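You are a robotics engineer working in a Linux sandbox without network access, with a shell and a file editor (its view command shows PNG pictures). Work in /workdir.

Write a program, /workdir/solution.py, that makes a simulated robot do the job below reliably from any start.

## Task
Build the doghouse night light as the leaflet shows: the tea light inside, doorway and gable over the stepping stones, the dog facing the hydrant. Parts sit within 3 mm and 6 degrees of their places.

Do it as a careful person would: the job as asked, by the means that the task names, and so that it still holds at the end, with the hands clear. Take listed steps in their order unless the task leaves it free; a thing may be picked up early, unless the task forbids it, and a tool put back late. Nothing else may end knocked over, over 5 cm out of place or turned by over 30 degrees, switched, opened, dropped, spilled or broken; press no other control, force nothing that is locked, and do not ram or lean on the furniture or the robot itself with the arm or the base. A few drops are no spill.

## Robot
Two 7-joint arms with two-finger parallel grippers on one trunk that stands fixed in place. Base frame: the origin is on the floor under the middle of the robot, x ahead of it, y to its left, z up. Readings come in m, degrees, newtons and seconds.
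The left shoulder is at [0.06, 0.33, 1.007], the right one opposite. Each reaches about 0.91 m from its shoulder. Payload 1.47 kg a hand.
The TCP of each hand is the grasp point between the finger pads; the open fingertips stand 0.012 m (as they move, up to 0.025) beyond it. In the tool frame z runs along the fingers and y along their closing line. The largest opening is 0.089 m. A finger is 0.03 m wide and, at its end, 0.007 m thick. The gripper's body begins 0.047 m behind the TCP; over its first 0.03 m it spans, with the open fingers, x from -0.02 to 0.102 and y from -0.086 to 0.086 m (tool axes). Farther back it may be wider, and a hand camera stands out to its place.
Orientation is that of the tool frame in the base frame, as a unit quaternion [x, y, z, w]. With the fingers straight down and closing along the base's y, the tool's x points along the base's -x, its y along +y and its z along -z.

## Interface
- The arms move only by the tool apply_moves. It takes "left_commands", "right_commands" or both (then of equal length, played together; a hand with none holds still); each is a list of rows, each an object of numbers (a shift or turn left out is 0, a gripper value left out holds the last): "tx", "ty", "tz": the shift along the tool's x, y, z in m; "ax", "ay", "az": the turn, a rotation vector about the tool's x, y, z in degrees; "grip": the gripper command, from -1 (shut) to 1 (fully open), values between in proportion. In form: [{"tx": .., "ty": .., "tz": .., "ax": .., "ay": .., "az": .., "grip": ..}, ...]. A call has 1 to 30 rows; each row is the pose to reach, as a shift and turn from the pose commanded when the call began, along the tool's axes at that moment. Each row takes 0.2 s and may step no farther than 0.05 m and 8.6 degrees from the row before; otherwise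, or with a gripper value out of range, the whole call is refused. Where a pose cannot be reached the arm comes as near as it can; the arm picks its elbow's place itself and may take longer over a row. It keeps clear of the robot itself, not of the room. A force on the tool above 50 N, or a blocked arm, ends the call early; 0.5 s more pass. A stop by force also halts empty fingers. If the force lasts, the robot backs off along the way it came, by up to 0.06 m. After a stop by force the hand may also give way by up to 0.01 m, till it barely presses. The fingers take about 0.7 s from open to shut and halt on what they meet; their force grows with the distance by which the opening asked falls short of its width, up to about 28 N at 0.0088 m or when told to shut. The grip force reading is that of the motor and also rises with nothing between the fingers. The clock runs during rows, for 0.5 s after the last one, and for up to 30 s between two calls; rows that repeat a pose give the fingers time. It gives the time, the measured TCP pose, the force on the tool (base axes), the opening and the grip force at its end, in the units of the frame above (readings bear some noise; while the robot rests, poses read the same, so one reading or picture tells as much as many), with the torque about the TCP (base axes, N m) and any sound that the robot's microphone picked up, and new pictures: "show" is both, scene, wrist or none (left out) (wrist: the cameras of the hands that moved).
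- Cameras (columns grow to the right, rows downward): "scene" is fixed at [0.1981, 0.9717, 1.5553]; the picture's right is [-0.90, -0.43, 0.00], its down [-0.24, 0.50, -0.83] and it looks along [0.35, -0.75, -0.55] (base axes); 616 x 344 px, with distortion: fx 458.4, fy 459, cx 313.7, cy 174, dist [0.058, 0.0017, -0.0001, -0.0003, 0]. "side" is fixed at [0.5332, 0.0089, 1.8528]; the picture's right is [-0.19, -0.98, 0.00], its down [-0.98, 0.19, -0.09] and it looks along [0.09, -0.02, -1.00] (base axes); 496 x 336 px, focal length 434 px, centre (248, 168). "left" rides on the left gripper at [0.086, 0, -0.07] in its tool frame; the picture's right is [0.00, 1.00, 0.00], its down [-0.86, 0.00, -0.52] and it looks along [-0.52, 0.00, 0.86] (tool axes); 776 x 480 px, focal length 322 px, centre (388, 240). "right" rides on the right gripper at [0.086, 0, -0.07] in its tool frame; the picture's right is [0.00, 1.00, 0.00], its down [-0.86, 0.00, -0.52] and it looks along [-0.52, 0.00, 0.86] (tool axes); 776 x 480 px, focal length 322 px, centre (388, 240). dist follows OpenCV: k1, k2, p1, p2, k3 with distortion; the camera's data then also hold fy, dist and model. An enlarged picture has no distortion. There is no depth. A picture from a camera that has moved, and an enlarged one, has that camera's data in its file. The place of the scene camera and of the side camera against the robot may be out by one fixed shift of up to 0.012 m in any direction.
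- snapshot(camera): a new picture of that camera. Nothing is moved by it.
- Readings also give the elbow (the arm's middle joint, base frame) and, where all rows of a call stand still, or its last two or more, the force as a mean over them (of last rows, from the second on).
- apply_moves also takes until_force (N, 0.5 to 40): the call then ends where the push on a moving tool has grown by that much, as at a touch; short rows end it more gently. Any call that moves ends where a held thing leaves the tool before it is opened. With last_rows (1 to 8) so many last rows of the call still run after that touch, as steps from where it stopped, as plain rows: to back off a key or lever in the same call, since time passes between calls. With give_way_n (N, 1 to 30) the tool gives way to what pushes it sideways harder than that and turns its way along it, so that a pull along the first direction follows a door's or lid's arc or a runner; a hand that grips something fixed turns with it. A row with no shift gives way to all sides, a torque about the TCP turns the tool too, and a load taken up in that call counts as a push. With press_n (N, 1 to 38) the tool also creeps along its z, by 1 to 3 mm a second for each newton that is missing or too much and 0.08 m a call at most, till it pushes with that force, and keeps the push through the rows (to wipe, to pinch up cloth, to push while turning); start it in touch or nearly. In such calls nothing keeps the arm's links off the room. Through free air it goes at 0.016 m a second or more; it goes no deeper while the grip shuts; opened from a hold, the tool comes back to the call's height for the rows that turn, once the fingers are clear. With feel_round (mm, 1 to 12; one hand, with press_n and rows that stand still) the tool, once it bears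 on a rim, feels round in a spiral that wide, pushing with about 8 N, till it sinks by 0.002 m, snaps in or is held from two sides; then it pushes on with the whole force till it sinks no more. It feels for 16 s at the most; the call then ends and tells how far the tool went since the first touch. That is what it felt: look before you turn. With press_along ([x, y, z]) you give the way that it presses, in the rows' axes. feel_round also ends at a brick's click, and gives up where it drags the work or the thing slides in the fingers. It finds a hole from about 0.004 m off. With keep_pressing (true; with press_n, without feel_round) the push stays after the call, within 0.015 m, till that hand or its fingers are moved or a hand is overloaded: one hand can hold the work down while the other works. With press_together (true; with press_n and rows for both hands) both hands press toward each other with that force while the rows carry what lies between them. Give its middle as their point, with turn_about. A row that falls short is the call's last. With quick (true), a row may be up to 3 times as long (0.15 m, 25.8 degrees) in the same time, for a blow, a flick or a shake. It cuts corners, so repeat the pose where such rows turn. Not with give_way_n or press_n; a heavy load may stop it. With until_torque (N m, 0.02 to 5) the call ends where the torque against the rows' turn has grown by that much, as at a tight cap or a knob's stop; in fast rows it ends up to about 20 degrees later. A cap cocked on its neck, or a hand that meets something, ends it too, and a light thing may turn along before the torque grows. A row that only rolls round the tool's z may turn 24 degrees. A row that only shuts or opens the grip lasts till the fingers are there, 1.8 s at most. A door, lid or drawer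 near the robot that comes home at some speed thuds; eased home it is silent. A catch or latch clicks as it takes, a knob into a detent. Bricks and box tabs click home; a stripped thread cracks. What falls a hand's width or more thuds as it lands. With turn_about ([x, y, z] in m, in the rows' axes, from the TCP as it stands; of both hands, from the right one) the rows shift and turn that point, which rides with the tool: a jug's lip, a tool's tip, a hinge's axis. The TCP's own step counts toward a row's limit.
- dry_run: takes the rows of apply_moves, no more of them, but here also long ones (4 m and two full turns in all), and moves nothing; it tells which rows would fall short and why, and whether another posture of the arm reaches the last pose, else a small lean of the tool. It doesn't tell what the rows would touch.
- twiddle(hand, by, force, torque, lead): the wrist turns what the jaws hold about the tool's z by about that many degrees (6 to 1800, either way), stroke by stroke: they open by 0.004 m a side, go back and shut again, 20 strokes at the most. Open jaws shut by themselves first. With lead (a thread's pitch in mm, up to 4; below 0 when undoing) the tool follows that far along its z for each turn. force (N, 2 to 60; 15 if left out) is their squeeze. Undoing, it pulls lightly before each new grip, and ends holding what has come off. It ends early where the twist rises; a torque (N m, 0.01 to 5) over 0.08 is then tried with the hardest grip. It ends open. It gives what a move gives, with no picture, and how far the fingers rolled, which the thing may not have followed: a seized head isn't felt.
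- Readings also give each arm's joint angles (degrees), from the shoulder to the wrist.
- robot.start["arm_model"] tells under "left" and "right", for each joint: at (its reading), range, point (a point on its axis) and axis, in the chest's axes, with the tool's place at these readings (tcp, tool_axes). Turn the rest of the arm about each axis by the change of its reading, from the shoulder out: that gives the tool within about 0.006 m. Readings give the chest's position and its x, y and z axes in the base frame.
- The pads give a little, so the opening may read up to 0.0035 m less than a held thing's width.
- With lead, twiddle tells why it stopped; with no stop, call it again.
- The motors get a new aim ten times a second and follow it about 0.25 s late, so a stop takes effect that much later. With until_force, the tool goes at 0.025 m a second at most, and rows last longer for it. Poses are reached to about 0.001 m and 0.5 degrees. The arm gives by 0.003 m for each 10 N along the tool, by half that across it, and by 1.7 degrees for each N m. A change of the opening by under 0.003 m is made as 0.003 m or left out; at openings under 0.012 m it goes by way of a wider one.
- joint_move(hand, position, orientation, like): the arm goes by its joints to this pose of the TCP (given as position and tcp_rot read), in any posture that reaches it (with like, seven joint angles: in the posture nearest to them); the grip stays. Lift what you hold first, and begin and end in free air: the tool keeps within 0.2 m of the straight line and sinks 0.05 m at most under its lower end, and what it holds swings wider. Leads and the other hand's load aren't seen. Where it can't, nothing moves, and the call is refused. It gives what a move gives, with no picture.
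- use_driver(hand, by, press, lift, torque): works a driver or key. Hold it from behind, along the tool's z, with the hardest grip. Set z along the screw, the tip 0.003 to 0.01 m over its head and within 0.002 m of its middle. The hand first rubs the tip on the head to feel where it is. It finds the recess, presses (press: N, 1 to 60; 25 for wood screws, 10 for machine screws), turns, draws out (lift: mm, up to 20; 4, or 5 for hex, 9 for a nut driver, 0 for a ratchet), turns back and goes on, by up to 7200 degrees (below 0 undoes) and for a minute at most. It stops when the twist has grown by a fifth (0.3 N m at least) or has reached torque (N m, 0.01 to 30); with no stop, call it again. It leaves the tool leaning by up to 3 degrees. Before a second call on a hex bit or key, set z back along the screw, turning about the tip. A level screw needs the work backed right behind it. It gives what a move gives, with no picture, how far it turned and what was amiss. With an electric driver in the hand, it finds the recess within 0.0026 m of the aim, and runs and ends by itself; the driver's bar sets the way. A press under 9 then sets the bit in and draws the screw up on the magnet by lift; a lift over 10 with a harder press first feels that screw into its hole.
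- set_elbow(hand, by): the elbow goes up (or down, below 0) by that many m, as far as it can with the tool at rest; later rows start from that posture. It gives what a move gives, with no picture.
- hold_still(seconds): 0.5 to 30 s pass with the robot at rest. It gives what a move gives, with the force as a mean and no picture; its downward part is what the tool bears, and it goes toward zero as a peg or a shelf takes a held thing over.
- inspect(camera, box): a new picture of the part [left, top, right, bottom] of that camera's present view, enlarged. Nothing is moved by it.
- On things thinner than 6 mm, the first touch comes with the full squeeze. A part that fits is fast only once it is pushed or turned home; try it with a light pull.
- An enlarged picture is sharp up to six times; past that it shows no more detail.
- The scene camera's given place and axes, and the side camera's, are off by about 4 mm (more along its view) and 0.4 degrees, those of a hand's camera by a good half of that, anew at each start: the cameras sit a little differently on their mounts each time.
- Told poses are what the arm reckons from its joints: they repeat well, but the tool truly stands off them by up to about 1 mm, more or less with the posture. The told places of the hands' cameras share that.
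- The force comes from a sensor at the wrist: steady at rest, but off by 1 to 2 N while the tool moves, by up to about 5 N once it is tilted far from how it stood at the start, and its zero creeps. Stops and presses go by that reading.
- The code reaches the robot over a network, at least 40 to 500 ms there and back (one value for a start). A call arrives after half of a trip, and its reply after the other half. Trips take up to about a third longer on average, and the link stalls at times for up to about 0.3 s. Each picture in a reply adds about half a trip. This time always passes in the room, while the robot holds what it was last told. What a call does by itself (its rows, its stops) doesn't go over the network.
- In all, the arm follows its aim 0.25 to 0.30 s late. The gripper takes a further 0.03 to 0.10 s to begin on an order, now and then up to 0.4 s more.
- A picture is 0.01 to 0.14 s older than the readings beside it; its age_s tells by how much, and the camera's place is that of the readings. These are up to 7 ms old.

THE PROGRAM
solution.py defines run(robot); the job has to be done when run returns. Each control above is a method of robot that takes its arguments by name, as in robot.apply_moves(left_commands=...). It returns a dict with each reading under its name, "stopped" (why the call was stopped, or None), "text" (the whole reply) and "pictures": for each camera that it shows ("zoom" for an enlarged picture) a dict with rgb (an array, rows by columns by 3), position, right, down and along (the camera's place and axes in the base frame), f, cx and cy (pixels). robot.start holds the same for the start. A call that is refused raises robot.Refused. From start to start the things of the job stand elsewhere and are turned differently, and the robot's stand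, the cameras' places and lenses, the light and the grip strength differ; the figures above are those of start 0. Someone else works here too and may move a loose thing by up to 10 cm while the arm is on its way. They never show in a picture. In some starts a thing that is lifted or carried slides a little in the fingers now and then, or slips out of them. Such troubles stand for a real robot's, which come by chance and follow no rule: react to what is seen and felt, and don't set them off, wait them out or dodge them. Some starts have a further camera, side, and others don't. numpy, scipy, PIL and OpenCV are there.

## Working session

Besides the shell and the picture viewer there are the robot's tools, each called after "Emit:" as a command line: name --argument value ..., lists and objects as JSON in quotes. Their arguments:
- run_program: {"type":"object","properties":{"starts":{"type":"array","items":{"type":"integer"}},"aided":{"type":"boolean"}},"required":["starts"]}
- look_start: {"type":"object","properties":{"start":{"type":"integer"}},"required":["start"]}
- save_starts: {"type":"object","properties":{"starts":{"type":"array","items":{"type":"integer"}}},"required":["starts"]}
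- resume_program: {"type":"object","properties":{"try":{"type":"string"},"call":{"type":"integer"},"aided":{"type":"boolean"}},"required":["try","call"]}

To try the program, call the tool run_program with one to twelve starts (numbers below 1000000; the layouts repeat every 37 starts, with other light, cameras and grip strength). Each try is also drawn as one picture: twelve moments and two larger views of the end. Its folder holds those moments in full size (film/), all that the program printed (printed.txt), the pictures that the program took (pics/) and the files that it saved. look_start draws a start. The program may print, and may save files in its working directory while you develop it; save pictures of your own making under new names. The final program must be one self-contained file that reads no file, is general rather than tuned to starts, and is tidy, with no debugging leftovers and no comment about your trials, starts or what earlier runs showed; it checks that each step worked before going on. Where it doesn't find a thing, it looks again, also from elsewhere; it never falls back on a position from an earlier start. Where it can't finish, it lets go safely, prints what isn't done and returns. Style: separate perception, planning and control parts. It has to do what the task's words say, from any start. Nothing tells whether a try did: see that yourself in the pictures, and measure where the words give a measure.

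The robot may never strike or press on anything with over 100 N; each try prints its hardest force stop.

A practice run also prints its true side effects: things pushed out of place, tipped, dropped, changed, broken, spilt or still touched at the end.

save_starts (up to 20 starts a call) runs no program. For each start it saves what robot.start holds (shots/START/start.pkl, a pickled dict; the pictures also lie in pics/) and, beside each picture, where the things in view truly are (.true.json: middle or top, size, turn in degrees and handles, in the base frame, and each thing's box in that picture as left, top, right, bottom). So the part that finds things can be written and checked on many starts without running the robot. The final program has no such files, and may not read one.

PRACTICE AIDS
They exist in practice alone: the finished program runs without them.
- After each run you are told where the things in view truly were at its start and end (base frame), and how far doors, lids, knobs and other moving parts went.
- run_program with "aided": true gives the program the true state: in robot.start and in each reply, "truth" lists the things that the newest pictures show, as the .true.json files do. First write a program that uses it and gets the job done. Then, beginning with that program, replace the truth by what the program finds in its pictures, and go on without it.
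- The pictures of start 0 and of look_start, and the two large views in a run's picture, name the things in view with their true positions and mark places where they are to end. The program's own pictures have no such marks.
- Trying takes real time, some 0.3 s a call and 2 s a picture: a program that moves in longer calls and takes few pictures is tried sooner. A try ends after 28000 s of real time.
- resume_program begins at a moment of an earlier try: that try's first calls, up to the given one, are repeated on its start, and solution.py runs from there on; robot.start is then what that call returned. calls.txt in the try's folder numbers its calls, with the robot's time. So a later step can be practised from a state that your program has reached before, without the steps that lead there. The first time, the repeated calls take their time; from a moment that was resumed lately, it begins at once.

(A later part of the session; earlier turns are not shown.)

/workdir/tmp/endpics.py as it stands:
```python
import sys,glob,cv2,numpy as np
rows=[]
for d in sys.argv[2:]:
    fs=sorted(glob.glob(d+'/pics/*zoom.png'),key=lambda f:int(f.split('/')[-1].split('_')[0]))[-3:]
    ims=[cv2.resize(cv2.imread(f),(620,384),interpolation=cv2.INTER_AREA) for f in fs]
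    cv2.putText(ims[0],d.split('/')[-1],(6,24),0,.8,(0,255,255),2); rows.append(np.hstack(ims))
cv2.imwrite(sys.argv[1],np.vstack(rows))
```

View /workdir/tmp/p1.png

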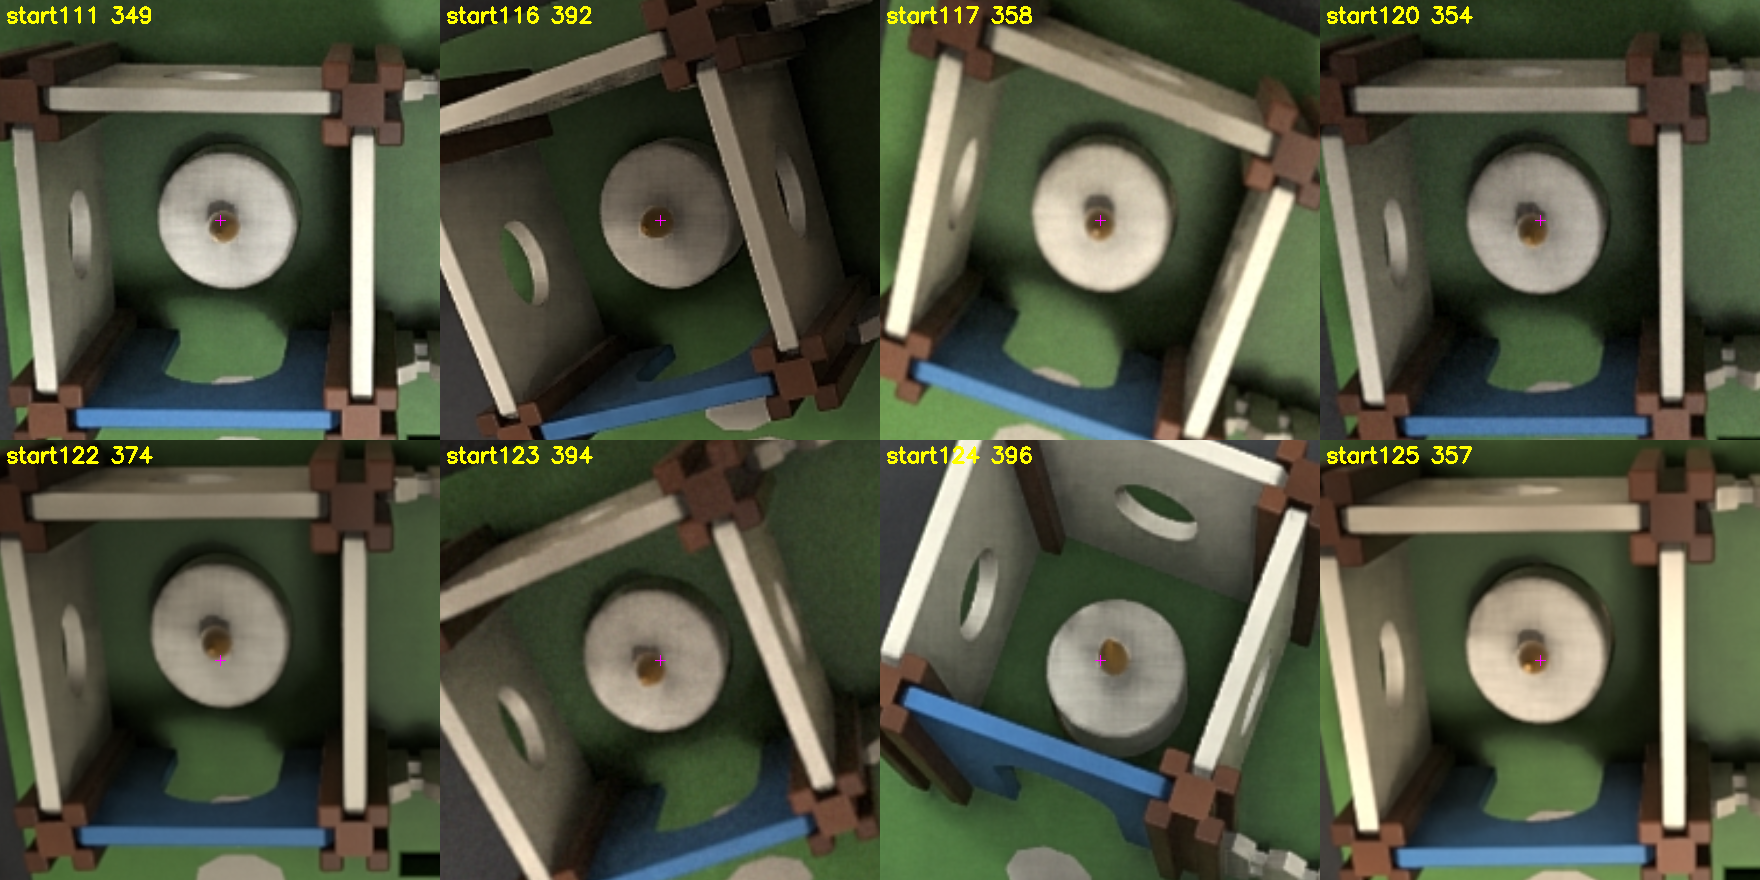

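View /workdir/tmp/leaf.png

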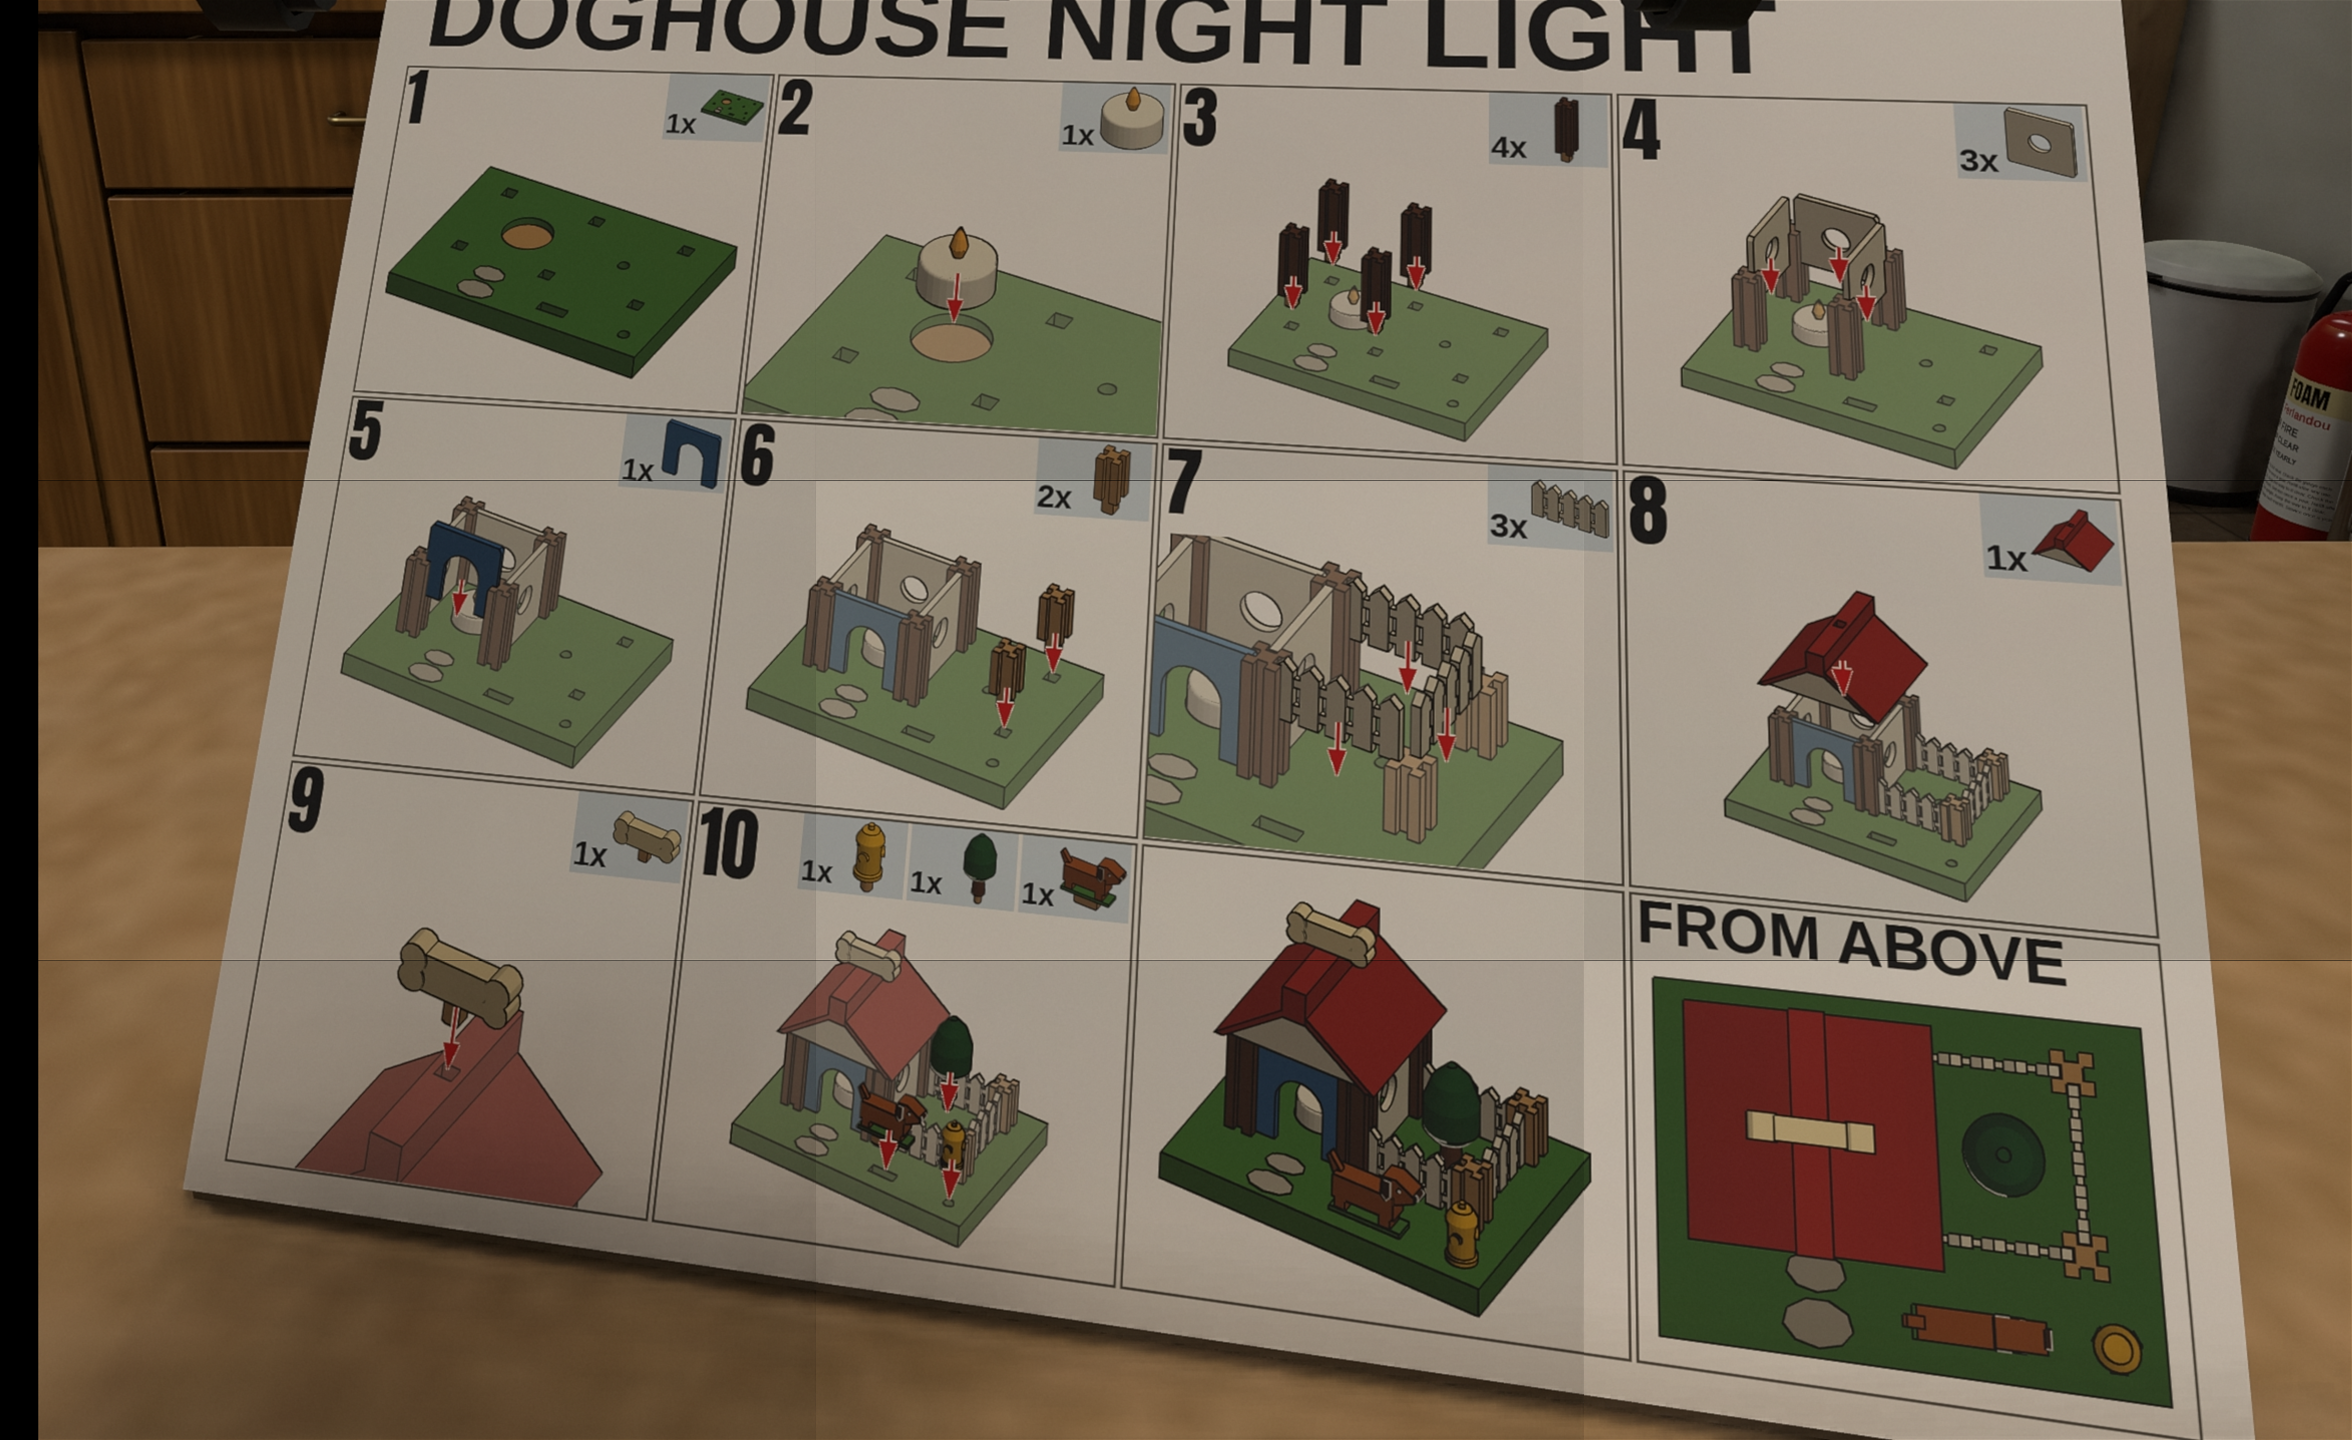

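Emit:
run_program --starts '[126,127,129,130,132,133,134,135]'

```text
start 126: the program ran to its end; ended at 1391 s after 504 calls; force stops 0; side effects: none; picture: runs/021_start126/film.png
truly, at the start (base frame, m): house post middle [0.745, -0.24, 0.794], turned -90.0 degrees; house post middle [0.745, -0.29, 0.794], turned -90.0 degrees; house post middle [0.745, -0.34, 0.794], turned -90.0 degrees; house post middle [0.745, -0.39, 0.794], turned -90.0 degrees; fence post middle [0.846, -0.106, 0.749], turned 83.0 degrees; fence post middle [0.816, -0.306, 0.765], turned -124.0 degrees; window wall middle [0.74, 0.105, 0.785], turned -90.0 degrees; window wall middle [0.74, 0.2, 0.785], turned -90.0 degrees; window wall middle [0.74, 0.295, 0.785], turned -90.0 degrees; doorway wall middle [0.655, 0.105, 0.785], turned -90.0 degrees; picket fence middle [0.655, 0.2, 0.77], turned -90.0 degrees; picket fence middle [0.655, 0.295, 0.77], turned -90.0 degrees; picket fence middle [0.565, 0.105, 0.77], turned -90.0 degrees; wooden dog middle [0.833, 0.228, 0.764], turned -142.0 degrees; bone sign middle [0.565, 0.295, 0.772], turned -90.0 degrees; doghouse roof middle [0.633, -0.316, 0.781], turned 8.0 degrees
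truly, at the end (base frame, m): house post middle [0.686, -0.005, 0.797], turned -90.0 degrees; house post middle [0.61, -0.005, 0.797], turned -90.0 degrees; house post middle [0.685, -0.08, 0.797], turned -90.0 degrees; house post middle [0.61, -0.08, 0.797], turned -91.0 degrees; fence post middle [0.61, -0.155, 0.782], turned 180.0 degrees; fence post middle [0.685, -0.155, 0.782], turned -90.0 degrees; window wall middle [0.686, -0.042, 0.804], turned -90.0 degrees; window wall middle [0.648, -0.005, 0.803], turned -1.0 degrees; window wall middle [0.647, -0.08, 0.803], turned 180.0 degrees; doorway wall middle [0.61, -0.042, 0.803], turned -90.0 degrees; picket fence middle [0.61, -0.118, 0.788], turned -90.0 degrees; picket fence middle [0.648, -0.155, 0.788], turned -180.0 degrees; picket fence middle [0.685, -0.117, 0.788], turned -91.0 degrees; wooden dog middle [0.575, -0.107, 0.784], turned -90.0 degrees; bone sign middle [0.649, -0.042, 0.894], turned -92.0 degrees; doghouse roof middle [0.648, -0.042, 0.86], turned 89.0 degrees
The doghouse is built.

start 127: the program ran to its end; ended at 1431 s after 518 calls; force stops 0; side effects: none; picture: runs/021_start127/film.png
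truly, at the start (base frame, m): house post middle [0.745, -0.09, 0.794], turned -90.0 degrees; house post middle [0.745, -0.14, 0.794], turned -90.0 degrees; house post middle [0.745, -0.19, 0.794], turned -90.0 degrees; house post middle [0.745, -0.24, 0.794], turned -90.0 degrees; fence post middle [0.613, -0.327, 0.776], turned -117.0 degrees; fence post middle [0.872, -0.255, 0.749], turned 140.0 degrees; window wall middle [0.74, 0.255, 0.785], turned -90.0 degrees; window wall middle [0.74, 0.35, 0.785], turned -90.0 degrees; window wall middle [0.74, 0.445, 0.785], turned -90.0 degrees; doorway wall middle [0.655, 0.255, 0.785], turned -90.0 degrees; picket fence middle [0.655, 0.35, 0.77], turned -90.0 degrees; picket fence middle [0.655, 0.445, 0.77], turned -90.0 degrees; picket fence middle [0.565, 0.255, 0.77], turned -90.0 degrees; wooden dog middle [0.693, 0.297, 0.775], turned -54.0 degrees; bone sign middle [0.565, 0.445, 0.772], turned -90.0 degrees; doghouse roof middle [0.568, -0.181, 0.781], turned -151.0 degrees
truly, at the end (base frame, m): house post middle [0.685, 0.145, 0.797], turned -91.0 degrees; house post middle [0.61, 0.145, 0.797], turned -89.0 degrees; house post middle [0.685, 0.07, 0.797], turned -89.0 degrees; house post middle [0.61, 0.07, 0.797], turned -89.0 degrees; fence post middle [0.684, -0.005, 0.782], turned -89.0 degrees; fence post middle [0.609, -0.005, 0.782], turned 90.0 degrees; window wall middle [0.684, 0.107, 0.803], turned -90.0 degrees; window wall middle [0.648, 0.145, 0.803], turned -1.0 degrees; window wall middle [0.648, 0.07, 0.803], turned 179.0 degrees; doorway wall middle [0.61, 0.108, 0.803], turned -90.0 degrees; picket fence middle [0.61, 0.033, 0.788], turned -91.0 degrees; picket fence middle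 [0.646, -0.005, 0.788], turned 179.0 degrees; picket fence middle [0.684, 0.032, 0.788], turned -91.0 degrees; wooden dog middle [0.575, 0.042, 0.784], turned -90.0 degrees; bone sign middle [0.647, 0.108, 0.894], turned -91.0 degrees; doghouse roof middle [0.647, 0.107, 0.86], turned -90.0 degrees
Setback: no room for the fingers with this hold
Setback: no room for the fingers with this hold
The doghouse is built.

start 129: the program ran to its end; ended at 1482 s after 528 calls; force stops 0; side effects: none; picture: runs/021_start129/film.png
truly, at the start (base frame, m): house post middle [0.745, -0.19, 0.794], turned -90.0 degrees; house post middle [0.745, -0.24, 0.794], turned -90.0 degrees; house post middle [0.745, -0.29, 0.794], turned -90.0 degrees; house post middle [0.745, -0.34, 0.794], turned -90.0 degrees; fence post middle [0.551, -0.396, 0.776], turned -174.0 degrees; fence post middle [0.793, -0.459, 0.765], turned 10.0 degrees; window wall middle [0.74, 0.155, 0.785], turned -90.0 degrees; window wall middle [0.74, 0.25, 0.785], turned -90.0 degrees; window wall middle [0.74, 0.345, 0.785], turned -90.0 degrees; doorway wall middle [0.655, 0.155, 0.785], turned -90.0 degrees; picket fence middle [0.655, 0.25, 0.77], turned -90.0 degrees; picket fence middle [0.655, 0.345, 0.77], turned -90.0 degrees; picket fence middle [0.565, 0.155, 0.77], turned -90.0 degrees; wooden dog middle [0.49, 0.237, 0.775], turned -133.0 degrees; bone sign middle [0.565, 0.345, 0.772], turned -90.0 degrees; doghouse roof middle [0.571, -0.209, 0.781], turned 175.0 degrees
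truly, at the end (base frame, m): house post middle [0.686, 0.045, 0.797], turned -90.0 degrees; house post middle [0.61, 0.045, 0.797], turned -90.0 degrees; house post middle [0.685, -0.03, 0.797], turned -90.0 degrees; house post middle [0.61, -0.03, 0.797], turned -90.0 degrees; fence post middle [0.685, -0.105, 0.782], turned -179.0 degrees; fence post middle [0.61, -0.105, 0.782], turned 88.0 degrees; window wall middle [0.685, 0.007, 0.803], turned -90.0 degrees; window wall middle [0.648, -0.03, 0.803], turned -180.0 degrees; window wall middle [0.648, 0.045, 0.804], turned 180.0 degrees; doorway wall middle [0.611, 0.007, 0.803], turned -90.0 degrees; picket fence middle [0.61, -0.068, 0.788], turned -90.0 degrees; picket fence middle [0.648, -0.106, 0.788], turned -180.0 degrees; picket fence middle [0.685, -0.067, 0.788], turned -90.0 degrees; wooden dog middle [0.575, -0.058, 0.784], turned -91.0 degrees; bone sign middle [0.648, 0.008, 0.894], turned -91.0 degrees; doghouse roof middle [0.648, 0.008, 0.86], turned -90.0 degrees
Setback: the right arm was stopped on its way: stopped in row 21 (left hand): the held thing left the tool; the commanded pose is now the measured one
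Setback: the right arm was stopped on its way: stopped in row 8 (right hand): the held thing left the tool; the commanded pose is now the measured one
The doghouse is built.

start 130: the program ran to its end; ended at 1249 s after 419 calls; force stops 0; side effects: none; picture: runs/021_start130/film.png
truly, at the start (base frame, m): house post middle [0.745, -0.19, 0.794], turned -90.0 degrees; house post middle [0.745, -0.24, 0.794], turned -90.0 degrees; house post middle [0.745, -0.29, 0.794], turned -90.0 degrees; house post middle [0.745, -0.34, 0.794], turned -90.0 degrees; fence post middle [0.692, -0.221, 0.776], turned 57.0 degrees; fence post middle [0.537, -0.303, 0.776], turned 176.0 degrees; window wall middle [0.74, 0.155, 0.785], turned -90.0 degrees; window wall middle [0.74, 0.25, 0.785], turned -90.0 degrees; window wall middle [0.74, 0.345, 0.785], turned -90.0 degrees; doorway wall middle [0.655, 0.155, 0.785], turned -90.0 degrees; picket fence middle [0.655, 0.25, 0.77], turned -90.0 degrees; picket fence middle [0.655, 0.345, 0.77], turned -90.0 degrees; picket fence middle [0.565, 0.155, 0.77], turned -90.0 degrees; wooden dog middle [0.493, 0.17, 0.775], turned 119.0 degrees; bone sign middle [0.565, 0.345, 0.772], turned -90.0 degrees; doghouse roof middle [0.572, -0.489, 0.778], turned -120.0 degrees
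truly, at the end (base frame, m): house post middle [0.685, 0.045, 0.797], turned -91.0 degrees; house post middle [0.61, 0.045, 0.797], turned -89.0 degrees; house post middle [0.685, -0.03, 0.797], turned -90.0 degrees; house post middle [0.61, -0.03, 0.797], turned -89.0 degrees; fence post middle [0.685, -0.105, 0.782], turned 91.0 degrees; fence post middle [0.61, -0.105, 0.782], turned 179.0 degrees; window wall middle [0.685, 0.008, 0.803], turned -90.0 degrees; window wall middle [0.648, 0.045, 0.803], turned 180.0 degrees; window wall middle [0.647, -0.03, 0.803], turned -180.0 degrees; doorway wall middle [0.61, 0.008, 0.803], turned -91.0 degrees; picket fence middle [0.61, -0.067, 0.788], turned -90.0 degrees; picket fence middle [0.648, -0.105, 0.788], turned 180.0 degrees; picket fence middle [0.685, -0.067, 0.788], turned -90.0 degrees; wooden dog middle [0.575, -0.058, 0.784], turned -90.0 degrees; bone sign middle [0.648, 0.007, 0.894], turned -90.0 degrees; doghouse roof middle [0.648, 0.007, 0.86], turned -90.0 degrees
The doghouse is built.

start 132: the program ran to its end; ended at 1755 s after 626 calls; force stops 0; side effects: none; picture: runs/021_start132/film.png
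truly, at the start (base frame, m): house post middle [0.695, -0.04, 0.794], turned -90.0 degrees; house post middle [0.695, -0.09, 0.794], turned -90.0 degrees; house post middle [0.695, -0.14, 0.794], turned -90.0 degrees; house post middle [0.695, -0.19, 0.794], turned -90.0 degrees; fence post middle [0.484, -0.253, 0.776], turned 78.0 degrees; fence post middle [0.504, -0.144, 0.776], turned -147.0 degrees; window wall middle [0.69, 0.305, 0.785], turned -90.0 degrees; window wall middle [0.69, 0.4, 0.785], turned -90.0 degrees; window wall middle [0.69, 0.495, 0.785], turned -90.0 degrees; doorway wall middle [0.605, 0.305, 0.785], turned -90.0 degrees; picket fence middle [0.605, 0.4, 0.77], turned -90.0 degrees; picket fence middle [0.605, 0.495, 0.77], turned -90.0 degrees; picket fence middle [0.515, 0.305, 0.77], turned -90.0 degrees; wooden dog middle [0.447, 0.473, 0.775], turned 124.0 degrees; bone sign middle [0.515, 0.495, 0.772], turned -90.0 degrees; doghouse roof middle [0.597, -0.076, 0.781], turned -18.0 degrees
truly, at the end (base frame, m): house post middle [0.56, 0.195, 0.797], turned -90.0 degrees; house post middle [0.635, 0.195, 0.797], turned -88.0 degrees; house post middle [0.636, 0.12, 0.797], turned -89.0 degrees; house post middle [0.561, 0.12, 0.797], turned 1.0 degrees; fence post middle [0.56, 0.045, 0.782], turned 90.0 degrees; fence post middle [0.636, 0.045, 0.782], turned -90.0 degrees; window wall middle [0.635, 0.158, 0.803], turned -90.0 degrees; window wall middle [0.597, 0.195, 0.803], turned 0.0 degrees; window wall middle [0.598, 0.12, 0.803], turned 180.0 degrees; doorway wall middle [0.56, 0.158, 0.803], turned -90.0 degrees; picket fence middle [0.561, 0.082, 0.788], turned -90.0 degrees; picket fence middle [0.598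, 0.045, 0.788], turned 0.0 degrees; picket fence middle [0.636, 0.082, 0.788], turned -90.0 degrees; wooden dog middle [0.526, 0.092, 0.784], turned -89.0 degrees; bone sign middle [0.598, 0.157, 0.894], turned -90.0 degrees; doghouse roof middle [0.598, 0.157, 0.86], turned 90.0 degrees
Setback: something is not where it was
Setback: the left arm was stopped on its way: stopped in row 8 (left hand): the held thing left the tool; the commanded pose is now the measured one
Setback: the left arm was stopped on its way: stopped in row 12 (left hand): the held thing left the tool; the commanded pose is now the measured one
Setback: the jaws did not close on it
Setback: the left arm was stopped on its way: stopped in row 7 (left hand): the held thing left the tool; the commanded pose is now the measured one
The doghouse is built.

start 133: the program ran to its end; ended at 1360 s after 475 calls; force stops 0; side effects: none; picture: runs/021_start133/film.png
truly, at the start (base frame, m): house post middle [0.695, -0.14, 0.794], turned -90.0 degrees; house post middle [0.695, -0.19, 0.794], turned -90.0 degrees; house post middle [0.695, -0.24, 0.794], turned -90.0 degrees; house post middle [0.695, -0.29, 0.794], turned -90.0 degrees; fence post middle [0.775, -0.351, 0.765], turned 165.0 degrees; fence post middle [0.56, -0.332, 0.776], turned 179.0 degrees; window wall middle [0.69, 0.205, 0.785], turned -90.0 degrees; window wall middle [0.69, 0.3, 0.785], turned -90.0 degrees; window wall middle [0.69, 0.395, 0.785], turned -90.0 degrees; doorway wall middle [0.605, 0.205, 0.785], turned -90.0 degrees; picket fence middle [0.605, 0.3, 0.77], turned -90.0 degrees; picket fence middle [0.605, 0.395, 0.77], turned -90.0 degrees; picket fence middle [0.515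, 0.205, 0.77], turned -90.0 degrees; wooden dog middle [0.457, 0.257, 0.775], turned 64.0 degrees; bone sign middle [0.515, 0.395, 0.772], turned -90.0 degrees; doghouse roof middle [0.56, -0.164, 0.781], turned 19.0 degrees
truly, at the end (base frame, m): house post middle [0.636, 0.095, 0.797], turned -90.0 degrees; house post middle [0.56, 0.095, 0.797], turned -89.0 degrees; house post middle [0.635, 0.02, 0.797], turned -90.0 degrees; house post middle [0.561, 0.02, 0.797], turned -89.0 degrees; fence post middle [0.56, -0.055, 0.782], turned -180.0 degrees; fence post middle [0.636, -0.055, 0.782], turned 180.0 degrees; window wall middle [0.636, 0.058, 0.803], turned -90.0 degrees; window wall middle [0.599, 0.095, 0.803], turned 0.0 degrees; window wall middle [0.598, 0.02, 0.804], turned 180.0 degrees; doorway wall middle [0.561, 0.057, 0.803], turned -90.0 degrees; picket fence middle [0.561, -0.017, 0.788], turned -90.0 degrees; picket fence middle [0.598, -0.055, 0.788], turned 180.0 degrees; picket fence middle [0.636, -0.017, 0.788], turned -90.0 degrees; wooden dog middle [0.525, -0.008, 0.784], turned -90.0 degrees; bone sign middle [0.598, 0.057, 0.894], turned -91.0 degrees; doghouse roof middle [0.598, 0.057, 0.86], turned 90.0 degrees
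Setback: something is not where it was
The doghouse is built.

start 134: the program ran to its end; ended at 1260 s after 471 calls; force stops 0; side effects: none; picture: runs/021_start134/film.png
truly, at the start (base frame, m): house post middle [0.695, -0.14, 0.794], turned -90.0 degrees; house post middle [0.695, -0.19, 0.794], turned -90.0 degrees; house post middle [0.695, -0.24, 0.794], turned -90.0 degrees; house post middle [0.695, -0.29, 0.794], turned -90.0 degrees; fence post middle [0.601, -0.191, 0.776], turned 16.0 degrees; fence post middle [0.779, -0.275, 0.765], turned -174.0 degrees; window wall middle [0.69, 0.205, 0.785], turned -90.0 degrees; window wall middle [0.69, 0.3, 0.785], turned -90.0 degrees; window wall middle [0.69, 0.395, 0.785], turned -90.0 degrees; doorway wall middle [0.605, 0.205, 0.785], turned -90.0 degrees; picket fence middle [0.605, 0.3, 0.77], turned -90.0 degrees; picket fence middle [0.605, 0.395, 0.77], turned -90.0 degrees; picket fence middle [0.515, 0.205, 0.77], turned -90.0 degrees; wooden dog middle [0.75, 0.173, 0.764], turned 167.0 degrees; bone sign middle [0.515, 0.395, 0.772], turned -90.0 degrees; doghouse roof middle [0.465, -0.186, 0.781], turned 105.0 degrees
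truly, at the end (base frame, m): house post middle [0.635, 0.095, 0.797], turned -90.0 degrees; house post middle [0.56, 0.095, 0.797], turned -90.0 degrees; house post middle [0.635, 0.019, 0.797], turned -89.0 degrees; house post middle [0.56, 0.019, 0.797], turned -90.0 degrees; fence post middle [0.635, -0.056, 0.782], turned 0.0 degrees; fence post middle [0.56, -0.056, 0.782], turned -180.0 degrees; window wall middle [0.635, 0.057, 0.803], turned -90.0 degrees; window wall middle [0.597, 0.095, 0.803], turned 0.0 degrees; window wall middle [0.598, 0.019, 0.803], turned -180.0 degrees; doorway wall middle [0.56, 0.056, 0.803], turned -90.0 degrees; picket fence middle [0.561, -0.018, 0.788], turned -90.0 degrees; picket fence middle [0.598, -0.056, 0.788], turned 180.0 degrees; picket fence middle [0.636, -0.018, 0.788], turned -90.0 degrees; wooden dog middle [0.525, -0.008, 0.784], turned -91.0 degrees; bone sign middle [0.598, 0.057, 0.894], turned -90.0 degrees; doghouse roof middle [0.598, 0.057, 0.86], turned 90.0 degrees
The doghouse is built.

start 135: the program ran to its end; ended at 1270 s after 491 calls; force stops 0; side effects: none; picture: runs/021_start135/film.png
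truly, at the start (base frame, m): house post middle [0.695, -0.24, 0.794], turned -90.0 degrees; house post middle [0.695, -0.29, 0.794], turned -90.0 degrees; house post middle [0.695, -0.34, 0.794], turned -90.0 degrees; house post middle [0.695, -0.39, 0.794], turned -90.0 degrees; fence post middle [0.632, -0.516, 0.776], turned -13.0 degrees; fence post middle [0.749, -0.264, 0.765], turned 15.0 degrees; window wall middle [0.69, 0.105, 0.785], turned -90.0 degrees; window wall middle [0.69, 0.2, 0.785], turned -90.0 degrees; window wall middle [0.69, 0.295, 0.785], turned -90.0 degrees; doorway wall middle [0.605, 0.105, 0.785], turned -90.0 degrees; picket fence middle [0.605, 0.2, 0.77], turned -90.0 degrees; picket fence middle [0.605, 0.295, 0.77], turned -90.0 degrees; picket fence middle [0.515, 0.105, 0.77], turned -90.0 degrees; wooden dog middle [0.458, -0.035, 0.775], turned -89.0 degrees; bone sign middle [0.515, 0.295, 0.772], turned -90.0 degrees; doghouse roof middle [0.488, -0.308, 0.781], turned -38.0 degrees
truly, at the end (base frame, m): house post middle [0.636, -0.005, 0.797], turned -90.0 degrees; house post middle [0.559, -0.005, 0.797], turned -90.0 degrees; house post middle [0.635, -0.08, 0.797], turned -90.0 degrees; house post middle [0.56, -0.08, 0.797], turned -91.0 degrees; fence post middle [0.56, -0.155, 0.782], turned 1.0 degrees; fence post middle [0.635, -0.155, 0.782], turned -1.0 degrees; window wall middle [0.636, -0.042, 0.804], turned -91.0 degrees; window wall middle [0.598, -0.005, 0.803], turned -180.0 degrees; window wall middle [0.597, -0.081, 0.803], turned -180.0 degrees; doorway wall middle [0.56, -0.043, 0.803], turned -89.0 degrees; picket fence middle [0.56, -0.117, 0.788], turned 90.0 degrees; picket fence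 middle [0.598, -0.155, 0.788], turned 0.0 degrees; picket fence middle [0.635, -0.118, 0.788], turned -91.0 degrees; wooden dog middle [0.525, -0.107, 0.784], turned -90.0 degrees; bone sign middle [0.6, -0.043, 0.894], turned -91.0 degrees; doghouse roof middle [0.599, -0.043, 0.86], turned -91.0 degrees
Setback: it does not go in
The doghouse is built.
```

```bash
cd /workdir && python3 tmp/endpics.py tmp/e1.png runs/021_start{126,127,129,130} && python3 tmp/endpics.py tmp/e2.png runs/021_start{132,133,134,135} && python3 tmp/preroof.py tmp/p1.png runs/021_start126:0.6478,-0.0425 runs/021_start127:0.6475,0.1075 runs/021_start129:0.6478,0.0075 runs/021_start130:0.6475,0.0075 runs/021_start132:0.598,0.1575 runs/021_start133:0.598,0.0575 runs/021_start134:0.5975,0.057 runs/021_start135:0.5975,-0.0425
for d in runs/02[01]_start*; do cmp -s $d/solution.py solution.py || echo "DIFFERENT $d"; echo "$d slips=$(grep -c 'left the tool\|slipped' $d/printed.txt) setbacks=$(grep -c Setback $d/printed.txt)"; done; head -5 runs/021_start132/calls.txt
```

```text
runs/020_start111 slips=0 setbacks=0
runs/020_start116 slips=1 setbacks=1
runs/020_start117 slips=0 setbacks=0
runs/020_start120 slips=0 setbacks=0
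runs/020_start122 slips=0 setbacks=1
runs/020_start123 slips=1 setbacks=1
runs/020_start124 slips=1 setbacks=1
runs/020_start125 slips=0 setbacks=1
runs/021_start126 slips=0 setbacks=0
runs/021_start127 slips=0 setbacks=2
runs/021_start129 slips=2 setbacks=2
runs/021_start130 slips=0 setbacks=0
runs/021_start132 slips=3 setbacks=5
runs/021_start133 slips=0 setbacks=1
runs/021_start134 slips=0 setbacks=0
runs/021_start135 slips=0 setbacks=1
1 3.6 s joint_move
2 7.5 s joint_move
3 12.5 s apply_moves
4 12.7 s inspect
5 17.6 s apply_moves
```

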